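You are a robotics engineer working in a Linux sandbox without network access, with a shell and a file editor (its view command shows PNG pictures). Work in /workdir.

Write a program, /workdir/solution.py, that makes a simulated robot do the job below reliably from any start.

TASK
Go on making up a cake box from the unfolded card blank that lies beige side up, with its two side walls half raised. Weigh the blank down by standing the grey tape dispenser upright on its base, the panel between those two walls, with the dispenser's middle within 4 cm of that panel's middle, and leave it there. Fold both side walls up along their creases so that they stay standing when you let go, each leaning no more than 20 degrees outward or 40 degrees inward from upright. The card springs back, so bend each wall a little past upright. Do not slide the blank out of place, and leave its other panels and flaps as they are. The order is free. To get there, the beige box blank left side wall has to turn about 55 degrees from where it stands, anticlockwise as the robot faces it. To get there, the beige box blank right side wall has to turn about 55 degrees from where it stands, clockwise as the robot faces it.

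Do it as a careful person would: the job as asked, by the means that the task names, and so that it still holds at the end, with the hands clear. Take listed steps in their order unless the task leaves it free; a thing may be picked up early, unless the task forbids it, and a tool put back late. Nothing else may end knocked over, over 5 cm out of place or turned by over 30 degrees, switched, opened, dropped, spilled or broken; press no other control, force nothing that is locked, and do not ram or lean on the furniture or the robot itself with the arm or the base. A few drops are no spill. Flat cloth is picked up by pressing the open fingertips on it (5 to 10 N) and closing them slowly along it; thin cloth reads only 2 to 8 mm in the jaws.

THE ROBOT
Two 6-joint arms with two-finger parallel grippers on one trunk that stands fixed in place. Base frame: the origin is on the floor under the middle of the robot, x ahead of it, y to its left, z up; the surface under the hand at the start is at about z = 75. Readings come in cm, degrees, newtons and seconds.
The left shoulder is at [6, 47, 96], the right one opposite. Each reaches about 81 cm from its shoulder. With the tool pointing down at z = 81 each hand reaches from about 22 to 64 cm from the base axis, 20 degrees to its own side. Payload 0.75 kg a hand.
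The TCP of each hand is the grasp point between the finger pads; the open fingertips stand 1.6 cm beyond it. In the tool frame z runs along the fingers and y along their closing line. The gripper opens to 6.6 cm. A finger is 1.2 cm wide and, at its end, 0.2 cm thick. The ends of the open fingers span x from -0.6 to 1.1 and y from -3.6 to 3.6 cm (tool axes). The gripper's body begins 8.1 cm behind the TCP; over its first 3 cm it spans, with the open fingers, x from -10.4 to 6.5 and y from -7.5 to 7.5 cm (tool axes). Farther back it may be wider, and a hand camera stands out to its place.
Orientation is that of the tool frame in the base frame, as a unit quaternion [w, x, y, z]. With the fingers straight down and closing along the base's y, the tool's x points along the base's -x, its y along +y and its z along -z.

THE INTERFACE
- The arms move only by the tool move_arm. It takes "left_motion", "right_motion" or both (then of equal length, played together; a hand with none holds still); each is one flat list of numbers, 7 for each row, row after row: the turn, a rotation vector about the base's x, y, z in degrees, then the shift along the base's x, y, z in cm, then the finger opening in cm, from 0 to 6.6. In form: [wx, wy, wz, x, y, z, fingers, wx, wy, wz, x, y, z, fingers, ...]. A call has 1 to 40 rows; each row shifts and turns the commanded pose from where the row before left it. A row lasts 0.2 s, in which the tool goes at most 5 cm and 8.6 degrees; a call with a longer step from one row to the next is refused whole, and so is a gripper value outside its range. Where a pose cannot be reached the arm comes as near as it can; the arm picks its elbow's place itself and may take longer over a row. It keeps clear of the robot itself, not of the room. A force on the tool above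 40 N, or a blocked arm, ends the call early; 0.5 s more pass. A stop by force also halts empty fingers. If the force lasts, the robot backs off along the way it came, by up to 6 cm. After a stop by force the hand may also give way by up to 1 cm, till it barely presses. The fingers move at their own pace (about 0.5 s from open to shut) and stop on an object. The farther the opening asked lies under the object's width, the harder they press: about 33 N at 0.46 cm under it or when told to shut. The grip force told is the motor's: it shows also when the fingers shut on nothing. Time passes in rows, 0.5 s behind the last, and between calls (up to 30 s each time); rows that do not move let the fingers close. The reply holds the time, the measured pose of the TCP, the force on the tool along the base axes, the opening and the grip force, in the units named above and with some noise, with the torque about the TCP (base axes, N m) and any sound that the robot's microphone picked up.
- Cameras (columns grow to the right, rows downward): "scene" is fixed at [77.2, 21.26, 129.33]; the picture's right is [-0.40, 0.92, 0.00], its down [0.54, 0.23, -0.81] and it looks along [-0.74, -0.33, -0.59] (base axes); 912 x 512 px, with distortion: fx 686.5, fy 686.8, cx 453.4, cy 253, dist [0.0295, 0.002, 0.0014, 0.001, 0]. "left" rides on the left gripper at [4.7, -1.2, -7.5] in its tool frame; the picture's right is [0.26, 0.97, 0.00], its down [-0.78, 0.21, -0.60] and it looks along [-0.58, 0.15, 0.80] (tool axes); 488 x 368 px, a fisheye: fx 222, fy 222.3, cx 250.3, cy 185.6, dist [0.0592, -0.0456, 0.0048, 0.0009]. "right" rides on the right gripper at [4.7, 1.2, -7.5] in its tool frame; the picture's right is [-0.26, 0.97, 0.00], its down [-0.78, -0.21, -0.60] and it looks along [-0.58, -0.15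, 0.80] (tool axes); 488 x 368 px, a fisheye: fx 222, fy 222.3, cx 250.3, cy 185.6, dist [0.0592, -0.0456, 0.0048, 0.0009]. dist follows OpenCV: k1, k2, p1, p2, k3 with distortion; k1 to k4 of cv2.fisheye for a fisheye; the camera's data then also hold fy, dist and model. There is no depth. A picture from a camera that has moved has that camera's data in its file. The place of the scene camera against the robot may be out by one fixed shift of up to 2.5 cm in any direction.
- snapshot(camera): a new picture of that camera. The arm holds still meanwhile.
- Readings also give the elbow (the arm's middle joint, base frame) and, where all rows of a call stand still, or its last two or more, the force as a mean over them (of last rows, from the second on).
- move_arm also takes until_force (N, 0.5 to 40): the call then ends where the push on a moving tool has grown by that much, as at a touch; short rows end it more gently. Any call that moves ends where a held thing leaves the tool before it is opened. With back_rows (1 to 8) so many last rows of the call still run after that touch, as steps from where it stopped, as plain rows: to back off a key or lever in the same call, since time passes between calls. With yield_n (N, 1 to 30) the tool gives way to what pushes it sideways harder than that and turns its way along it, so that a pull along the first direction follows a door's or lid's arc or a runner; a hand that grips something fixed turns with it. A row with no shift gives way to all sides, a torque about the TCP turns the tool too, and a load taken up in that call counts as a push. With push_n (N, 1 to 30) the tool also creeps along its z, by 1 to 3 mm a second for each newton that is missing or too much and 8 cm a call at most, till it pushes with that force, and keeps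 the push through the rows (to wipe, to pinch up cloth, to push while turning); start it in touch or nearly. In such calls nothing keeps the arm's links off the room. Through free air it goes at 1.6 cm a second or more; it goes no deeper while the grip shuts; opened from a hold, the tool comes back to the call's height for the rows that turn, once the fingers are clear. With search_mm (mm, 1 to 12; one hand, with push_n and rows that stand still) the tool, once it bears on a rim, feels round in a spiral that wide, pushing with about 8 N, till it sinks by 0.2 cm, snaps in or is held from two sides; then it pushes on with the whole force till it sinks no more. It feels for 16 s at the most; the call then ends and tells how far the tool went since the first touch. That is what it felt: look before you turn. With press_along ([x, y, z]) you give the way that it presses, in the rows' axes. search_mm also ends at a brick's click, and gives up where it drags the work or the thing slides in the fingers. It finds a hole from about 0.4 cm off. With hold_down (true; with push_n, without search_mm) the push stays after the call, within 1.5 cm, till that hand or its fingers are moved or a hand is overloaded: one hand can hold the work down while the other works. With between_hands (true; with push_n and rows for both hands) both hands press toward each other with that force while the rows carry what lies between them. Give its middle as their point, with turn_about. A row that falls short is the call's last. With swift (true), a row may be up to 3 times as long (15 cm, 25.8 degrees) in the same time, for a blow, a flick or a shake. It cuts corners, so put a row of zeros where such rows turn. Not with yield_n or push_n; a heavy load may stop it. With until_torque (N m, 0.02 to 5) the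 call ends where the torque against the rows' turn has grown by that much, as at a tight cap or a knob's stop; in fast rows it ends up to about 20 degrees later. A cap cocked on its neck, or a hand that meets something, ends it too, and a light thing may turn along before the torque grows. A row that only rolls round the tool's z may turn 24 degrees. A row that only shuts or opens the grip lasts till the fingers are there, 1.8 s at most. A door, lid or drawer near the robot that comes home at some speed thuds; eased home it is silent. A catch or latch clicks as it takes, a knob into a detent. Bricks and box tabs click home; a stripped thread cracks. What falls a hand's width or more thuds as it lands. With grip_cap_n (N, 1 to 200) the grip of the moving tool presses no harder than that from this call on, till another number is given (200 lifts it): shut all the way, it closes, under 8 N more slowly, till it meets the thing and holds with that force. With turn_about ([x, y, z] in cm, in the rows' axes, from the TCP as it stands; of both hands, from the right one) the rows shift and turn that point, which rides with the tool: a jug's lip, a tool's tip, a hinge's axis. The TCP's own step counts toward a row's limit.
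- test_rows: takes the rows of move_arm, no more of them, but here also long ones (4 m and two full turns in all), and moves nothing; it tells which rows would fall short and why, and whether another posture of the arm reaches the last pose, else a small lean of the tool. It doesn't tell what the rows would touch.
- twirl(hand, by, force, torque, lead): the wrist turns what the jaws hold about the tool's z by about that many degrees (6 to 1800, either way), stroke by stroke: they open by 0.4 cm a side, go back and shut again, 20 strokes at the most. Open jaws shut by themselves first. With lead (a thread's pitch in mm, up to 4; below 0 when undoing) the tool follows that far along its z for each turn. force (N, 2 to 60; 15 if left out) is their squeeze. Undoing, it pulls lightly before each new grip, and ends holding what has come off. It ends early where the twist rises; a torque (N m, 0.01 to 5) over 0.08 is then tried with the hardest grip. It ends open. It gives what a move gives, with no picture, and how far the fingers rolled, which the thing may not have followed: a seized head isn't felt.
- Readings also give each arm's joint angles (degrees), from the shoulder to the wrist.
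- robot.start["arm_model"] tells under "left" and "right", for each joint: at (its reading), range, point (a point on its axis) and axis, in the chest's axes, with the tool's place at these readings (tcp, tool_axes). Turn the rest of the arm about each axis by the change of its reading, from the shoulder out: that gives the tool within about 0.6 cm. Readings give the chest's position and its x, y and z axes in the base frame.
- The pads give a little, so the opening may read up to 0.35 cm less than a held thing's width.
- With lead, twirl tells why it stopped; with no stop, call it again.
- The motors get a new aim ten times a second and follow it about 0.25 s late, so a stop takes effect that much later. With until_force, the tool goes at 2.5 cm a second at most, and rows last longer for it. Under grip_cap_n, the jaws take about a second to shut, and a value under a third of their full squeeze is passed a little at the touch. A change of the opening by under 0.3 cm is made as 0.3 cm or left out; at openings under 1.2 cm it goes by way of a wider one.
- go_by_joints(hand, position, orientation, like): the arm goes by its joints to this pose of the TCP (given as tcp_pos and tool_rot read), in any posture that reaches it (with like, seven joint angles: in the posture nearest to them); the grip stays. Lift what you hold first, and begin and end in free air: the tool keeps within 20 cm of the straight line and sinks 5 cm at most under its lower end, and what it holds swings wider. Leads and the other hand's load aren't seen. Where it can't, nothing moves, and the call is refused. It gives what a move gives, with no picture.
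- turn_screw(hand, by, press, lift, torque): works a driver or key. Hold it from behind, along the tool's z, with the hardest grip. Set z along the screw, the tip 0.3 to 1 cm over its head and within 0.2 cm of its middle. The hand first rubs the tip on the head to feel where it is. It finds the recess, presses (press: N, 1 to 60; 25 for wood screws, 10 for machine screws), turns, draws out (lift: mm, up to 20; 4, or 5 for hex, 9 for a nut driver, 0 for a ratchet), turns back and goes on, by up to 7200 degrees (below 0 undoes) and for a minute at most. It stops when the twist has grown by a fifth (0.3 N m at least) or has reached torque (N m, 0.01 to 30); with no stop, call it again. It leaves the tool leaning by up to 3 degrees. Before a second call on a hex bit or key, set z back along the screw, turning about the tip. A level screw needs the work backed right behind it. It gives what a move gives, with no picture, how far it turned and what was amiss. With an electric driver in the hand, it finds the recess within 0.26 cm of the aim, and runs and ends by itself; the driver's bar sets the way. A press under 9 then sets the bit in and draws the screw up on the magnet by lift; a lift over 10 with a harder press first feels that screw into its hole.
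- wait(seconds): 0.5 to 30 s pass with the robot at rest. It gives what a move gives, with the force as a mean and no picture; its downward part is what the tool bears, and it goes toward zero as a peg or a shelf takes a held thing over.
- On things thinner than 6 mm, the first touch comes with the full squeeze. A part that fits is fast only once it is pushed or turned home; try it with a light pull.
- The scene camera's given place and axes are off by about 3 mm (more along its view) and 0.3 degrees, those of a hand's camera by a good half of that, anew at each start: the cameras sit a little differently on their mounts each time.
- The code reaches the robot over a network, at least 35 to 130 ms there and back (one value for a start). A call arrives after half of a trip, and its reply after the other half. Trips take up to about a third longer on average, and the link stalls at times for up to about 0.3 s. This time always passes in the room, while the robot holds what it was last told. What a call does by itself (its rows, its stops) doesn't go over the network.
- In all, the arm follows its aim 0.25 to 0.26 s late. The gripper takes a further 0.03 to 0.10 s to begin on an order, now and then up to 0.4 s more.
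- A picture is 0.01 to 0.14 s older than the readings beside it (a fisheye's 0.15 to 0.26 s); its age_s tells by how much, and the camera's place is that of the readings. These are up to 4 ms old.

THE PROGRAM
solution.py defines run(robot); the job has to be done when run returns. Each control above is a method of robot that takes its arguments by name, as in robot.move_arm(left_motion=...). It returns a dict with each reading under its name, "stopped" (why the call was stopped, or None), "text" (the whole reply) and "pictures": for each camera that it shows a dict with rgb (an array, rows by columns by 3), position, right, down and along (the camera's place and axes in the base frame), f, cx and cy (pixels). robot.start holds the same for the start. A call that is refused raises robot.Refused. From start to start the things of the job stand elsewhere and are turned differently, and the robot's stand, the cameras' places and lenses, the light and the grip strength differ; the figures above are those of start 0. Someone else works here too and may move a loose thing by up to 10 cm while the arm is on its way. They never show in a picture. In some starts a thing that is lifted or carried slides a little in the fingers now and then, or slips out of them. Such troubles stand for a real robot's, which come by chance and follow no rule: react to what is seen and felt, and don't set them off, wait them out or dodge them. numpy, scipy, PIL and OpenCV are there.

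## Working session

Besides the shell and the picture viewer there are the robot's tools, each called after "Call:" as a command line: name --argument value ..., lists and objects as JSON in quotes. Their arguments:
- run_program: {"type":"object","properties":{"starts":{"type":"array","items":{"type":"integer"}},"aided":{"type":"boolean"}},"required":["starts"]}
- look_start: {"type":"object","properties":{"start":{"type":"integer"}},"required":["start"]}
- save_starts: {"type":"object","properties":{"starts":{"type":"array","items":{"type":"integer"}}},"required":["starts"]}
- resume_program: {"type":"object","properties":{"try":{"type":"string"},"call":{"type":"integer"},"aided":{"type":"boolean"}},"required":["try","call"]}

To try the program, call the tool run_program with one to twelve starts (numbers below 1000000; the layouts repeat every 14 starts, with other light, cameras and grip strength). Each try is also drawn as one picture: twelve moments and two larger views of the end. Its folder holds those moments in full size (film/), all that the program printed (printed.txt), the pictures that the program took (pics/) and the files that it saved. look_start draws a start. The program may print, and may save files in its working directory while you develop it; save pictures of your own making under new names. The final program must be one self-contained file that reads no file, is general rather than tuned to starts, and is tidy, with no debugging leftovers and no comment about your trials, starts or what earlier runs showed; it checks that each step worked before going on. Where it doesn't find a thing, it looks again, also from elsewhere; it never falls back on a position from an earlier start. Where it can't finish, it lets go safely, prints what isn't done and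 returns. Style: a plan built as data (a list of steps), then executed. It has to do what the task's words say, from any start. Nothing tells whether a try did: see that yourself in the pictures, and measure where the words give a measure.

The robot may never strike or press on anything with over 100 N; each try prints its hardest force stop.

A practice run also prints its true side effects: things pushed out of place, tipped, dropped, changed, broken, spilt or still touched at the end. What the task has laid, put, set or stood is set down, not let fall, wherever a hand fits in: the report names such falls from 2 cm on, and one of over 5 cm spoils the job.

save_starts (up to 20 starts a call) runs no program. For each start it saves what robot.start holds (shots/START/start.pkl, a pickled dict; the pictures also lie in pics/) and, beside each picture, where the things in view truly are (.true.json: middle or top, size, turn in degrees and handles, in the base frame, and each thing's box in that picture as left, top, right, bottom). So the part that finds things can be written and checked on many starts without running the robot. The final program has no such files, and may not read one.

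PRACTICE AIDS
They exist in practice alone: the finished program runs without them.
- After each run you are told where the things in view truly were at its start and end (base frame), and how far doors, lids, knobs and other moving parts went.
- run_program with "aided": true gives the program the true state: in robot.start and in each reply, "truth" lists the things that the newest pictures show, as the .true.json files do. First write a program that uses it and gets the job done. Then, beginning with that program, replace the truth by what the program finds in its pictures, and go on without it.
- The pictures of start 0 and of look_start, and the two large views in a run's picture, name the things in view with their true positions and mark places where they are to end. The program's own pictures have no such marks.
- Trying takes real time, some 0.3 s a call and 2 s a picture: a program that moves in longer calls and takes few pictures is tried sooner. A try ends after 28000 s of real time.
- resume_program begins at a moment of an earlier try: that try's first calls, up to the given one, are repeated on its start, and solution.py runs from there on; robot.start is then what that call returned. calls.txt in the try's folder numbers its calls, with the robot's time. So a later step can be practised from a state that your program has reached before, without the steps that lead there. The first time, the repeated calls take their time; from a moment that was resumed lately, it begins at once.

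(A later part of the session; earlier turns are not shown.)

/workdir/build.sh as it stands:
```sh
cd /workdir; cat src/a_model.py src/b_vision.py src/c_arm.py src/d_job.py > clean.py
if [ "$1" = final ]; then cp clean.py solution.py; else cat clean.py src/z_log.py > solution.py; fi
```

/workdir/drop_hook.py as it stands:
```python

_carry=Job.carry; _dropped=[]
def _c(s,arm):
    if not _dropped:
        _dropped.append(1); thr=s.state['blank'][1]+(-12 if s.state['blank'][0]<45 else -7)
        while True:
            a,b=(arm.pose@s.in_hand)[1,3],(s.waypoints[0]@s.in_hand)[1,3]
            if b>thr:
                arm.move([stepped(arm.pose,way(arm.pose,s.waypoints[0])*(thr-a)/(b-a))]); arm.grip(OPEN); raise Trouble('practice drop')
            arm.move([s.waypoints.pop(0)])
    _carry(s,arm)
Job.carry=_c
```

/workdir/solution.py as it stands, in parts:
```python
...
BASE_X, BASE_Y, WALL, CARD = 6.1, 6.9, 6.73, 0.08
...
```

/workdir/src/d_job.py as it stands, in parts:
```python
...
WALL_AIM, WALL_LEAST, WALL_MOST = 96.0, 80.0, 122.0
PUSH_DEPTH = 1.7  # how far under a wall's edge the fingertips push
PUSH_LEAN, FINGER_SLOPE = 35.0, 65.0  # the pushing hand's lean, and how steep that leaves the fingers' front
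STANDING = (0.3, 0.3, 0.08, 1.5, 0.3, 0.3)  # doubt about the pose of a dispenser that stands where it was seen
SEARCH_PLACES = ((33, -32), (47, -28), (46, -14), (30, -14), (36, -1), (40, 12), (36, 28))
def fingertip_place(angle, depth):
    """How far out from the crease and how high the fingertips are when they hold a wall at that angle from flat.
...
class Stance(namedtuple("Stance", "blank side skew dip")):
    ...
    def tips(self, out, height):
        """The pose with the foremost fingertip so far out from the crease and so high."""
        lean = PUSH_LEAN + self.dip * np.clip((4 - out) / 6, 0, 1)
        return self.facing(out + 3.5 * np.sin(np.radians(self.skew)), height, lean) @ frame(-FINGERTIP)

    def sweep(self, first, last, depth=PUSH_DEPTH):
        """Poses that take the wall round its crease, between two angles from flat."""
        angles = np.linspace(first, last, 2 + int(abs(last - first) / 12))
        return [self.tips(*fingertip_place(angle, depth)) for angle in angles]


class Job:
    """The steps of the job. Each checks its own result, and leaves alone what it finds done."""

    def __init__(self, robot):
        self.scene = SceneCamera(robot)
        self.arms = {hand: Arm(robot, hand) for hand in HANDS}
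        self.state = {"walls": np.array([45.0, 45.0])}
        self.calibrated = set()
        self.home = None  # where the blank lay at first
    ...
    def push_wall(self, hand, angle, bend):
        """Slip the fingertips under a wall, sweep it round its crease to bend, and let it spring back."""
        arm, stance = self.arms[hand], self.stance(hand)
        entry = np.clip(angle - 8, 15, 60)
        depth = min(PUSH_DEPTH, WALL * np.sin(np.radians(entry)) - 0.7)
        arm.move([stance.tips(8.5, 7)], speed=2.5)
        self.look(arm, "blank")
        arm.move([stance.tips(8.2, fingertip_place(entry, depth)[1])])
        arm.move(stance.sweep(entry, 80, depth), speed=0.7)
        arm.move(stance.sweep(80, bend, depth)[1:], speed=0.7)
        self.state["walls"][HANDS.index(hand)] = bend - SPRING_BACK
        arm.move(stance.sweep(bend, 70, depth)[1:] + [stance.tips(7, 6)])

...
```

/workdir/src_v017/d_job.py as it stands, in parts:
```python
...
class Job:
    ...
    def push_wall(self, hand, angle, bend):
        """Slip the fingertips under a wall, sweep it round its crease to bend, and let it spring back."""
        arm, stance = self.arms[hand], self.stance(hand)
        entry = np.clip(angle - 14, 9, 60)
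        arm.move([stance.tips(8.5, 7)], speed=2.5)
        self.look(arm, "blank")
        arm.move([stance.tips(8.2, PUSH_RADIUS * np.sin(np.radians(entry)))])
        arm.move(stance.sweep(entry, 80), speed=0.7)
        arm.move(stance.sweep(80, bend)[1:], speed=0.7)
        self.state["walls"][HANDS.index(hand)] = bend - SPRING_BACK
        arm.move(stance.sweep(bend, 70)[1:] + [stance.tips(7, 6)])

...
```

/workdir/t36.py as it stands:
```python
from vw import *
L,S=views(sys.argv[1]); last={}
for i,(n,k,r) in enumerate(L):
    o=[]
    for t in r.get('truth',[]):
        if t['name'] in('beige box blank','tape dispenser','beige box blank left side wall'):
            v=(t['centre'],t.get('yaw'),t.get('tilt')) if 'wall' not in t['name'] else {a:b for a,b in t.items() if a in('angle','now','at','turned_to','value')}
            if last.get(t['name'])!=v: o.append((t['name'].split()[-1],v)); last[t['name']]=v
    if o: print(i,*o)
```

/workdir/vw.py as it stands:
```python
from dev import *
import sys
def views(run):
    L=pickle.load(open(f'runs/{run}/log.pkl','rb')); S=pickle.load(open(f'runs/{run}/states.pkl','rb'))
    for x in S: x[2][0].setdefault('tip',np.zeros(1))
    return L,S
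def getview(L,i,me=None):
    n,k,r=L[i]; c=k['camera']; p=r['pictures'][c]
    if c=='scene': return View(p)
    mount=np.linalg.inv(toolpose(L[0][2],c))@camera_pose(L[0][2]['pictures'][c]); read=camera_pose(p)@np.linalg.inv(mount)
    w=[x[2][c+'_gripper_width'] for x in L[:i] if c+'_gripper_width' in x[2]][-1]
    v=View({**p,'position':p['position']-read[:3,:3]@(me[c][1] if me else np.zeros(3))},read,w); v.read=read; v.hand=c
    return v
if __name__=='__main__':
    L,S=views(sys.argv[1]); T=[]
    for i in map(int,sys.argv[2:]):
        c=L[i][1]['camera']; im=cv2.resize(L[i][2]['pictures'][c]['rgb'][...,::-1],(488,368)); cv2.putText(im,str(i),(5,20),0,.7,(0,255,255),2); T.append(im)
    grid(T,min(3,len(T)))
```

Call:
run_program --starts '[55,50]' --aided true

```text
start 55: the program ran to its end; ended at 183 s after 86 calls; force stops 0; side effects: none; picture: runs/018_start55/film.png
truly, at the start (base frame, cm): tape dispenser middle [38.2, -19.5, 78.6], turned 121.0 degrees; beige box blank middle [42.7, 9.1, 75.0], turned 90.0 degrees; beige box blank left side wall middle [42.7, -0.2, 77.4], turned to 44.9 degrees (shut 90.0, open 0.0); beige box blank right side wall middle [42.7, 18.4, 77.4], turned to 44.9 degrees (shut 90.0, open 0.0); beige box blank right front hook flap middle [32.9, 19.5, 76.4], turned to 10.5 degrees (shut 90.0, open 0.0); beige box blank front wall middle [33.3, 9.1, 75.7], turned to 11.5 degrees (shut 90.0, open 0.0); beige box blank left front hook flap middle [32.8, -1.3, 76.2], turned to 6.5 degrees (shut 90.0, open 0.0); beige box blank right back hook flap middle [52.7, 19.5, 75.6], turned to 8.6 degrees (shut 90.0, open 0.0); beige box blank back wall middle [52.2, 9.1, 75.0], turned to -0.0 degrees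 (shut 90.0, open 0.0); beige box blank left back hook flap middle [52.7, -1.3, 75.4], turned to 5.6 degrees (shut 90.0, open 0.0); top green box blank tuck flap middle [54.8, 36.3, 75.8], turned to -0.1 degrees (shut 90.0, open 0.0); green box blank tuck flap middle [54.8, 36.3, 75.7], turned to -0.1 degrees (shut 90.0, open 0.0); order card middle [50.0, -35.0, 75.0], turned -88.0 degrees; green box blank tuck flap middle [54.5, 36.9, 75.4], turned to 0.0 degrees (shut 90.0, open 0.0); green box blank tuck flap middle [54.6, 37.1, 75.3], turned to 0.0 degrees (shut 90.0, open 0.0); beige box blank right dust flap middle [61.5, 13.7, 75.7], turned to 163.6 degrees (shut 90.0, open 0.0)
truly, at the end (base frame, cm): tape dispenser middle [45.2, 10.0, 78.7], turned -163.0 degrees; beige box blank middle [44.1, 10.9, 75.0], turned 85.0 degrees; beige box blank left side wall middle [43.6, 3.7, 78.4], turned to 85.7 degrees (shut 90.0, open 0.0); beige box blank right side wall middle [44.7, 17.5, 78.4], turned to 95.7 degrees (shut 90.0, open 0.0); ink pad middle [49.9, -50.5, 75.7], turned -90.0 degrees; beige box blank right front hook flap middle [35.0, 22.1, 75.8], turned to 10.7 degrees (shut 90.0, open 0.0); order card middle [50.0, -35.0, 75.0], turned -88.0 degrees; green box blank tuck flap middle [54.5, 36.9, 75.4], turned to 0.0 degrees (shut 90.0, open 0.0); green box blank tuck flap middle [54.6, 37.1, 75.3], turned to 0.0 degrees (shut 90.0, open 0.0); top green box blank tuck flap middle [54.8, 36.3, 75.8], turned to -0.1 degrees (shut 90.0, open 0.0); green box blank tuck flap middle [54.8, 36.3, 75.7], turned to -0.1 degrees (shut 90.0, open 0.0); ink pad lid middle [57.1, -50.5, 75.2], turned to 180.0 degrees (shut 0.0, open 180.0); marker pen middle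 [53.0, -62.0, 75.9], turned -2.0 degrees; top green box blank lid middle [61.8, 36.4, 75.8], turned to 0.0 degrees (shut 90.0, open 0.0); beige box blank front wall middle [34.8, 11.7, 75.1], turned to 1.7 degrees (shut 90.0, open 0.0); beige box blank right back hook flap middle [55.0, 20.4, 75.6], turned to 8.7 degrees (shut 90.0, open 0.0)
truly, parts that move: beige box blank left side wall turns from 90 (shut) to 0 (open) degrees: 44.9 at the start, 8.4 to 102.5 on the way, 85.7 at the end; beige box blank right side wall turns from 90 (shut) to 0 (open) degrees: 44.9 at the start, 44.5 to 112.5 on the way, 95.7 at the end; beige box blank right front hook flap turns from 90 (shut) to 0 (open) degrees: 10.5 at the start, 10.5 to 10.9 on the way, 10.7 at the end; beige box blank front wall turns from 90 (shut) to 0 (open) degrees: 11.5 at the start, 0.1 to 11.5 on the way, 1.7 at the end; beige box blank left front hook flap turns from 90 (shut) to 0 (open) degrees: 6.5 at the start, 6.5 to 8.6 on the way, 6.7 at the end; beige box blank right back hook flap turns from 90 (shut) to 0 (open) degrees: 8.6 at the start, 8.6 to 8.8 on the way, 8.7 at the end; beige box blank back wall turns from 90 (shut) to 0 (open) degrees: -0 at the start, -0.2 to -0 on the way, 0 at the end; beige box blank left back hook flap turns from 90 (shut) to 0 (open) degrees: 5.6 at the start, 5.6 to 8.7 on the way, 5.7 at the end
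stand the dispenser on the base: the dispenser is not where it was seen
stand the dispenser on the base: practice drop
Done: the dispenser stands on the base and both side walls are up.

start 50: the program ran to its end; ended at 181 s after 93 calls; force stops 0; side effects: none; picture: runs/018_start50/film.png
truly, at the start (base frame, cm): tape dispenser middle [42.4, -21.9, 78.6], turned 51.0 degrees; beige box blank middle [47.3, 4.1, 75.0], turned 90.0 degrees; beige box blank left side wall middle [47.3, -5.2, 77.4], turned to 44.9 degrees (shut 90.0, open 0.0); beige box blank right side wall middle [47.3, 13.4, 77.4], turned to 44.9 degrees (shut 90.0, open 0.0); beige box blank left front hook flap middle [37.4, -6.3, 76.2], turned to 6.5 degrees (shut 90.0, open 0.0); beige box blank right front hook flap middle [37.5, 14.5, 76.4], turned to 10.5 degrees (shut 90.0, open 0.0); beige box blank front wall middle [37.9, 4.1, 75.7], turned to 11.5 degrees (shut 90.0, open 0.0); beige box blank right back hook flap middle [57.3, 14.5, 75.6], turned to 8.6 degrees (shut 90.0, open 0.0); beige box blank left back hook flap middle [57.3, -6.3, 75.4], turned to 5.6 degrees (shut 90.0, open 0.0); beige box blank back wall middle [56.7, 4.1, 75.0], turned to -0.0 degrees (shut 90.0, open 0.0); top green box blank tuck flap middle [59.8, 31.3, 75.8], turned to -0.1 degrees (shut 90.0, open 0.0); green box blank tuck flap middle [59.5, 31.9, 75.4], turned to 0.0 degrees (shut 90.0, open 0.0); green box blank tuck flap middle [60.1, 32.6, 75.6], turned to -0.0 degrees (shut 90.0, open 0.0); green box blank tuck flap middle [60.2, 34.6, 75.2], turned to 0.0 degrees (shut 90.0, open 0.0); top green box blank left dust flap middle [67.0, 22.5, 75.8], turned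 to 0.0 degrees (shut 90.0, open 0.0); green box blank left dust flap middle [67.0, 22.5, 75.7], turned to 0.0 degrees (shut 90.0, open 0.0)
truly, at the end (base frame, cm): tape dispenser middle [49.0, 5.2, 78.7], turned 12.0 degrees; beige box blank middle [47.6, 6.0, 75.0], turned 90.0 degrees; beige box blank left side wall middle [47.6, -0.4, 78.4], turned to 99.9 degrees (shut 90.0, open 0.0); beige box blank right side wall middle [47.6, 12.5, 78.4], turned to 96.5 degrees (shut 90.0, open 0.0); beige box blank right front hook flap middle [37.6, 16.3, 76.1], turned to 10.7 degrees (shut 90.0, open 0.0); beige box blank front wall middle [38.2, 5.9, 75.4], turned to 6.4 degrees (shut 90.0, open 0.0); beige box blank right back hook flap middle [57.6, 16.4, 75.6], turned to 8.7 degrees (shut 90.0, open 0.0); beige box blank left front hook flap middle [37.7, -4.5, 75.9], turned to 6.7 degrees (shut 90.0, open 0.0); beige box blank back wall middle [57.0, 6.0, 75.0], turned to 0.0 degrees (shut 90.0, open 0.0); beige box blank left back hook flap middle [57.7, -4.4, 75.4], turned to 5.7 degrees (shut 90.0, open 0.0); beige box blank right dust flap middle [66.4, 10.7, 75.7], turned to 163.3 degrees (shut 90.0, open 0.0); top green box blank tuck flap middle [59.8, 31.3, 75.8], turned to -0.1 degrees (shut 90.0, open 0.0); beige box blank lid middle [66.4, 6.0, 75.0], turned to -0.0 degrees (shut 90.0, open 0.0); green box blank tuck flap middle [59.5, 31.9, 75.4], turned to 0.0 degrees (shut 90.0, open 0.0); green box blank tuck flap middle [59.6, 32.1, 75.3], turned to 0.0 degrees (shut 90.0, open 0.0); green box blank tuck flap middle [60.1, 32.6, 75.6], turned to -0.0 degrees (shut 90.0, open 0.0)
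truly, parts that move: beige box blank left side wall turns from 90 (shut) to 0 (open) degrees: 44.9 at the start, -0 to 116.8 on the way, 99.9 at the end; beige box blank right side wall turns from 90 (shut) to 0 (open) degrees: 44.9 at the start, 44.6 to 113.3 on the way, 96.5 at the end; beige box blank left front hook flap turns from 90 (shut) to 0 (open) degrees: 6.5 at the start, -0.3 to 6.8 on the way, 6.7 at the end; beige box blank right front hook flap turns from 90 (shut) to 0 (open) degrees: 10.5 at the start, 10.5 to 10.9 on the way, 10.7 at the end; beige box blank front wall turns from 90 (shut) to 0 (open) degrees: 11.5 at the start, 5 to 11.5 on the way, 6.4 at the end; beige box blank right back hook flap turns from 90 (shut) to 0 (open) degrees: 8.6 at the start, 8.5 to 8.8 on the way, 8.7 at the end; beige box blank left back hook flap turns from 90 (shut) to 0 (open) degrees: 5.6 at the start, 0 to 5.7 on the way, 5.7 at the end; beige box blank back wall turns from 90 (shut) to 0 (open) degrees: -0 at the start, -0 to 0.2 on the way, 0 at the end
stand the dispenser on the base: practice drop
Done: the dispenser stands on the base and both side walls are up.
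```

```bash
cd /workdir && python3 t36.py 018_start50 2>&1 | tail -22; echo; python3 t36.py 018_start55 2>&1 | tail -40; grep -n -A14 "push_wall ('right'" runs/018_start50/out.txt | cut -c1-170 | head -40
```

```text
21 ('dispenser', ([42.8, -21.9, 85.4], 51.0, 1))
22 ('dispenser', ([44.2, -16.1, 85.7], 39.0, 3))
23 ('dispenser', ([46.1, -10.1, 85.2], 28.0, 6))
24 ('dispenser', ([47.6, -4.1, 85.2], 17.0, 10))
25 ('dispenser', ([47.7, -4.0, 85.3], 17.0, 10))
26 ('dispenser', ([47.7, -4.3, 78.7], 22.0, 0)) ('blank', ([47.5, 4.9, 75.0], 90.0, 0)) ('wall', {'now': -0.0})
42 ('dispenser', ([47.6, -4.6, 78.8], 22.0, 1)) ('blank', ([47.3, 4.6, 75.1], 90.0, 0)) ('wall', {'now': 1.0})
43 ('dispenser', ([48.8, -2.9, 81.5], 22.0, 0)) ('blank', ([47.3, 4.6, 75.0], 90.0, 0)) ('wall', {'now': 14.6})
44 ('dispenser', ([49.2, -2.4, 81.7], 22.0, 0))
45 ('dispenser', ([48.5, 3.8, 82.3], 11.0, 9))
47 ('dispenser', ([48.7, 3.7, 82.1], 11.0, 10))
49 ('dispenser', ([48.8, 3.4, 80.0], 11.0, 9))
50 ('dispenser', ([48.8, 3.2, 79.6], 10.0, 9))
51 ('dispenser', ([48.8, 3.2, 79.2], 10.0, 9))
52 ('dispenser', ([48.9, 3.3, 79.1], 11.0, 9)) ('blank', ([47.3, 4.7, 75.0], 90.0, 0))
53 ('dispenser', ([48.9, 3.4, 79.1], 11.0, 9)) ('blank', ([47.4, 4.7, 75.0], 90.0, 0))
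54 ('dispenser', ([48.8, 3.8, 78.7], 11.0, 0)) ('blank', ([47.4, 4.5, 75.0], 90.0, 0)) ('wall', {'now': 14.4})
63 ('dispenser', ([49.0, 5.1, 78.7], 12.0, 0)) ('blank', ([47.6, 5.9, 75.0], 90.0, 0)) ('wall', {'now': 62.1})
64 ('dispenser', ([49.0, 5.2, 78.7], 12.0, 0)) ('blank', ([47.6, 6.0, 75.0], 90.0, 0)) ('wall', {'now': 95.9})
65 ('wall', {'now': 79.1})
73 ('wall', {'now': 116.8})
74 ('wall', {'now': 99.9})

0 ('dispenser', ([38.2, -19.5, 78.6], 121.0, 0)) ('blank', ([42.7, 9.1, 75.0], 90.0, 0)) ('wall', {'now': 44.9})
11 ('dispenser', ([35.8, -18.9, 78.6], 118.0, 1))
12 ('dispenser', ([34.6, -18.7, 78.7], 118.0, 0))
13 ('dispenser', ([33.0, -18.4, 78.6], 119.0, 0))
25 ('dispenser', ([32.9, -18.4, 78.6], 119.0, 0))
26 ('dispenser', ([32.6, -18.9, 79.1], 118.0, 2))
27 ('dispenser', ([33.0, -18.4, 81.1], 119.0, 0))
28 ('dispenser', ([33.0, -18.3, 85.2], 118.0, 0))
29 ('dispenser', ([36.1, -11.9, 85.7], 137.0, 5))
30 ('dispenser', ([38.8, -5.6, 85.3], 155.0, 7))
31 ('dispenser', ([39.9, -3.6, 85.1], 161.0, 9))
32 ('dispenser', ([40.0, -3.3, 78.7], 162.0, 1)) ('blank', ([43.3, 10.5, 76.1], 87.0, 9)) ('wall', {'now': 8.5})
47 ('dispenser', ([40.0, -3.4, 78.7], 163.0, 1)) ('blank', ([43.2, 10.4, 76.1], 87.0, 9)) ('wall', {'now': 8.4})
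48 ('dispenser', ([39.7, -3.7, 78.8], 162.0, 1)) ('blank', ([43.1, 10.1, 76.1], 86.0, 9)) ('wall', {'now': 8.5})
49 ('dispenser', ([40.6, -1.8, 81.9], 162.0, 1)) ('blank', ([43.5, 10.5, 75.0], 84.0, 0)) ('wall', {'now': 21.4})
50 ('dispenser', ([40.6, -1.8, 82.1], 163.0, 1))
51 ('dispenser', ([43.2, 3.9, 83.5], 179.0, 9))
52 ('dispenser', ([44.8, 8.3, 81.0], -164.0, 15))
54 ('dispenser', ([44.9, 8.3, 81.0], -164.0, 15))
55 ('dispenser', ([45.4, 8.7, 80.2], -163.0, 17)) ('blank', ([43.6, 10.6, 75.0], 84.0, 0))
56 ('dispenser', ([45.4, 8.8, 80.1], -163.0, 17)) ('blank', ([43.6, 10.6, 75.0], 85.0, 0))
57 ('dispenser', ([45.5, 8.9, 80.0], -163.0, 17)) ('blank', ([43.7, 10.7, 75.0], 85.0, 0))
58 ('dispenser', ([45.0, 9.4, 78.7], -162.0, 0)) ('blank', ([44.0, 10.3, 75.0], 86.0, 0)) ('wall', {'now': 21.2})
59 ('wall', {'now': 21.3})
67 ('dispenser', ([45.0, 9.6, 78.7], -162.0, 0)) ('blank', ([44.0, 10.6, 75.0], 86.0, 0)) ('wall', {'now': 77.5})
68 ('dispenser', ([45.2, 10.0, 78.7], -163.0, 0)) ('blank', ([44.1, 10.9, 75.0], 85.0, 0)) ('wall', {'now': 102.5})
69 ('wall', {'now': 85.7})
116:59 push_wall ('right', np.float64(15.0), np.float64(110.25319932474916))
117-60    mv r 106.0 [47.4, -12.1, 83.82] F6 5.8 w 6.59  
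118-60       miss [ 0.26 -0.45  0.48 -0.14 -0.08  0.21] span 47.0
119-61    true [48.8, 3.8, 78.7] 11.0 0
120-61  look r [-1.71  1.02  2.34 -0.32  0.39 -0.35] [(104, 0.98), (40, 0.98), (30, 1.0), (52, 0.75)] rel [ -4.82 -14.92   8.45] fr [8.39]
121-62    mv r 108.6 [47.68, -11.99, 77.48] F10 6.3 w 6.59  
122-62       miss [ 0.35 -0.37 -0.16 -0.06  0.04  0.16] span 46.9
123-63    mv r 114.0 [47.74, -5.16, 81.61] F18 6.1 w 6.59  
124-63       miss [-0.74  0.48  0.06  0.02 -0.25 -0.41] span 50.2
125-64    mv r 116.0 [47.74, -2.02, 81.5] F17 6.1 w 6.59  
126-64       miss [ 0.1  -0.23 -0.12  0.03  0.02 -0.14] span 51.0
127-65    mv r 119.0 [47.56, -10.75, 82.52] F20 -7.9 w 6.59  
128-65       miss [ 0.24  0.37  0.49 -0.18  0.08  0.  ] span 47.8
129-66    mv r 121.0 [47.97, -10.74, 89.43] F8 -7.9 w 6.59  
130-66       miss [-0.25 -0.48 -0.39  0.41  0.01  0.08] span 48.8
--
136:68 push_wall ('right', np.float64(77.5), np.float64(116.25319932474916))
137-69    mv r 125.0 [47.66, -10.68, 83.64] F6 5.7 w 6.59  
138-69       miss [-0.05 -0.29 -0.1  -0.08 -0.02  0.02] span 47.9
139-70    true [49.0, 5.2, 78.7] 12.0 0
140-70  look r [-1.64  0.8   2.27 -0.55 -1.13 -0.46] [(91, 0.94), (9, 0.75), (29, 1.0), (31, 0.72)] rel [ -4.98 -14.97   8.15] fr [6.88]
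141-71    mv r 126.8 [47.93, -10.65, 80.85] F6 4.8 w 6.59  
142-71       miss [ 0.13 -0.16 -0.26 -0.04 -0.14 -0.06] span 47.9
143-72    mv r 130.3 [47.93, -3.31, 81.33] F17 4.5 w 6.59  
144-72       miss [-0.37 -0.12  0.11 -0.01 -0.02 -0.14] span 51.3
145-73    mv r 132.7 [48.0, -0.32, 80.81] F15 6.2 w 6.59  
146-73       miss [-0.07 -0.24  0.16  0.07 -0.05 -0.11] span 52.4
147-74    mv r 135.7 [47.78, -9.29, 82.58] F19 -8.2 w 6.59  
148-74       miss [ 0.19  0.8   0.2  -0.19  0.02 -0.05] span 48.8
149-75    mv r 137.7 [48.19, -9.15, 89.59] F8 -8.0 w 6.59  
150-75       miss [-0.14 -0.36  0.06  0.41  0.14  0.13] span 50.1
```

```bash
cd /workdir && python3 - <<'E'
p='src/d_job.py'; s=open(p).read()
def sub(a,b):
    global s
    assert s.count(a)==1,(a,s.count(a)); s=s.replace(a,b)
i=s.index("    def sweep(self"); j=s.index("class Job:")
s=s[:i]+'''    def sweep(self, first, last, first_depth=PUSH_DEPTH, last_depth=PUSH_DEPTH):
        """Poses that take the wall round its crease, between two angles from flat."""
        stages = np.linspace((first, first_depth), (last, last_depth), 2 + int(abs(last - first) / 12))
        return [self.tips(*fingertip_place(angle, depth)) for angle, depth in stages]


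'''+s[j:]
sub('''PUSH_DEPTH = 1.7  # how far under a wall's edge the fingertips push
''','''PUSH_DEPTH = 1.7  # how far under a wall's edge the fingertips push
PUSH_CLIMB = 0.6  # how far they gain on the edge as they raise it, since a hand that trails would shove the blank
''')
sub("depth = min(PUSH_DEPTH, WALL","depth = min(PUSH_DEPTH + PUSH_CLIMB, WALL")
sub('''stance.sweep(entry, 80, depth), speed''','''stance.sweep(entry, 80, depth, depth - PUSH_CLIMB), speed''')
sub('''stance.sweep(80, bend, depth)[1:]''','''stance.sweep(80, bend, depth - PUSH_CLIMB)[1:]''')
sub("stance.sweep(bend, 70, depth)[1:]","stance.sweep(bend, 70)[1:]")
open(p,'w').write(s)
E
sh build.sh; python3 fake.py 2 | tail -4; cat drop_hook.py >> solution.py
```

```text
  push right 45.0 113
  push left 45.0 113
Done: the dispenser stands on the base and both side walls are up.
2 71 calls [   1.5    -0.78    0.   -167.8     0.      0.  ] [96. 96.] [] 22
```

Call:
run_program --starts '[50]' --aided true

```text
start 50: the program ran to its end; ended at 167 s after 83 calls; force stops 0; side effects: none; picture: runs/019_start50/film.png
truly, at the start (base frame, cm): tape dispenser middle [42.4, -21.9, 78.6], turned 51.0 degrees; beige box blank middle [47.3, 4.1, 75.0], turned 90.0 degrees; beige box blank left side wall middle [47.3, -5.2, 77.4], turned to 44.9 degrees (shut 90.0, open 0.0); beige box blank right side wall middle [47.3, 13.4, 77.4], turned to 44.9 degrees (shut 90.0, open 0.0); beige box blank left front hook flap middle [37.4, -6.3, 76.2], turned to 6.5 degrees (shut 90.0, open 0.0); beige box blank right front hook flap middle [37.5, 14.5, 76.4], turned to 10.5 degrees (shut 90.0, open 0.0); beige box blank front wall middle [37.9, 4.1, 75.7], turned to 11.5 degrees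 (shut 90.0, open 0.0); beige box blank right back hook flap middle [57.3, 14.5, 75.6], turned to 8.6 degrees (shut 90.0, open 0.0); beige box blank left back hook flap middle [57.3, -6.3, 75.4], turned to 5.6 degrees (shut 90.0, open 0.0); beige box blank back wall middle [56.7, 4.1, 75.0], turned to -0.0 degrees (shut 90.0, open 0.0); top green box blank tuck flap middle [59.8, 31.3, 75.8], turned to -0.1 degrees (shut 90.0, open 0.0); green box blank tuck flap middle [59.5, 31.9, 75.4], turned to 0.0 degrees (shut 90.0, open 0.0); green box blank tuck flap middle [60.1, 32.6, 75.6], turned to -0.0 degrees (shut 90.0, open 0.0); green box blank tuck flap middle [60.2, 34.6, 75.2], turned to 0.0 degrees (shut 90.0, open 0.0); top green box blank left dust flap middle [67.0, 22.5, 75.8], turned to 0.0 degrees (shut 90.0, open 0.0); green box blank left dust flap middle [67.0, 22.5, 75.7], turned to 0.0 degrees (shut 90.0, open 0.0)
truly, at the end (base frame, cm): tape dispenser middle [49.0, 4.4, 78.7], turned 11.0 degrees; beige box blank middle [47.5, 4.8, 75.0], turned 89.0 degrees; beige box blank left side wall middle [47.3, -1.8, 78.4], turned to 95.4 degrees (shut 90.0, open 0.0); beige box blank right side wall middle [47.6, 11.4, 78.4], turned to 95.6 degrees (shut 90.0, open 0.0); beige box blank right front hook flap middle [37.8, 15.4, 76.2], turned to 10.6 degrees (shut 90.0, open 0.0); beige box blank front wall middle [38.1, 5.0, 75.5], turned to 7.6 degrees (shut 90.0, open 0.0); beige box blank right back hook flap middle [57.7, 15.0, 75.6], turned to 8.7 degrees (shut 90.0, open 0.0); beige box blank left front hook flap middle [37.3, -5.4, 76.0], turned to 6.7 degrees (shut 90.0, open 0.0); beige box blank back wall middle [56.9, 4.6, 75.0], turned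 to 0.0 degrees (shut 90.0, open 0.0); beige box blank left back hook flap middle [57.3, -5.8, 75.4], turned to 5.7 degrees (shut 90.0, open 0.0); beige box blank right dust flap middle [66.4, 9.1, 75.7], turned to 163.3 degrees (shut 90.0, open 0.0); beige box blank lid middle [66.3, 4.4, 75.0], turned to 0.0 degrees (shut 90.0, open 0.0); top green box blank tuck flap middle [59.8, 31.3, 75.8], turned to -0.1 degrees (shut 90.0, open 0.0); green box blank tuck flap middle [59.8, 31.3, 75.7], turned to -0.1 degrees (shut 90.0, open 0.0); beige box blank left dust flap middle [66.2, -0.2, 75.7], turned to 163.3 degrees (shut 90.0, open 0.0); green box blank tuck flap middle [59.5, 31.9, 75.4], turned to 0.0 degrees (shut 90.0, open 0.0)
truly, parts that move: beige box blank left side wall turns from 90 (shut) to 0 (open) degrees: 44.9 at the start, 0 to 112.1 on the way, 95.4 at the end; beige box blank right side wall turns from 90 (shut) to 0 (open) degrees: 44.9 at the start, 44.5 to 111.7 on the way, 95.6 at the end; beige box blank left front hook flap turns from 90 (shut) to 0 (open) degrees: 6.5 at the start, -0.3 to 6.8 on the way, 6.7 at the end; beige box blank right front hook flap turns from 90 (shut) to 0 (open) degrees: 10.5 at the start, 10.5 to 10.9 on the way, 10.6 at the end; beige box blank front wall turns from 90 (shut) to 0 (open) degrees: 11.5 at the start, 3 to 11.5 on the way, 7.6 at the end; beige box blank right back hook flap turns from 90 (shut) to 0 (open) degrees: 8.6 at the start, 8.4 to 8.7 on the way, 8.7 at the end; beige box blank left back hook flap turns from 90 (shut) to 0 (open) degrees: 5.6 at the start, 0 to 5.7 on the way, 5.7 at the end; beige box blank back wall turns from 90 (shut) to 0 (open) degrees: -0 at the start, -0 to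 0.2 on the way, 0 at the end
stand the dispenser on the base: practice drop
Done: the dispenser stands on the base and both side walls are up.
```

```bash
cd /workdir && python3 t36.py 019_start50 2>&1 | tail -8; sh build.sh
```

```text
51 ('dispenser', ([49.0, 4.0, 79.1], 11.0, 8))
52 ('dispenser', ([49.0, 4.1, 79.1], 11.0, 9)) ('blank', ([47.4, 5.1, 75.0], 89.0, 0))
53 ('dispenser', ([49.0, 4.4, 78.7], 11.0, 0)) ('blank', ([47.4, 4.9, 75.0], 89.0, 0)) ('wall', {'now': 15.8})
62 ('dispenser', ([49.0, 4.5, 78.7], 11.0, 0)) ('blank', ([47.5, 5.0, 75.0], 89.0, 0)) ('wall', {'now': 77.6})
63 ('wall', {'now': 112.1})
64 ('wall', {'now': 95.4})
74 ('dispenser', ([49.0, 4.4, 78.7], 11.0, 0)) ('blank', ([47.5, 4.8, 75.0], 89.0, 0)) ('wall', {'now': 95.5})
75 ('wall', {'now': 95.4})
```

```bash
cd /workdir && cp -r src src_v019 && sh build.sh final && grep -nE "open\(|pickle|truth|practice|_P\(" solution.py; awk 'length>120{print FILENAME": "FNR}' solution.py; wc -l solution.py; md5sum solution.py
```

```text
1302 solution.py
f11a7d178e6b51c4794d7a5ee6dc5d0f  solution.py
```

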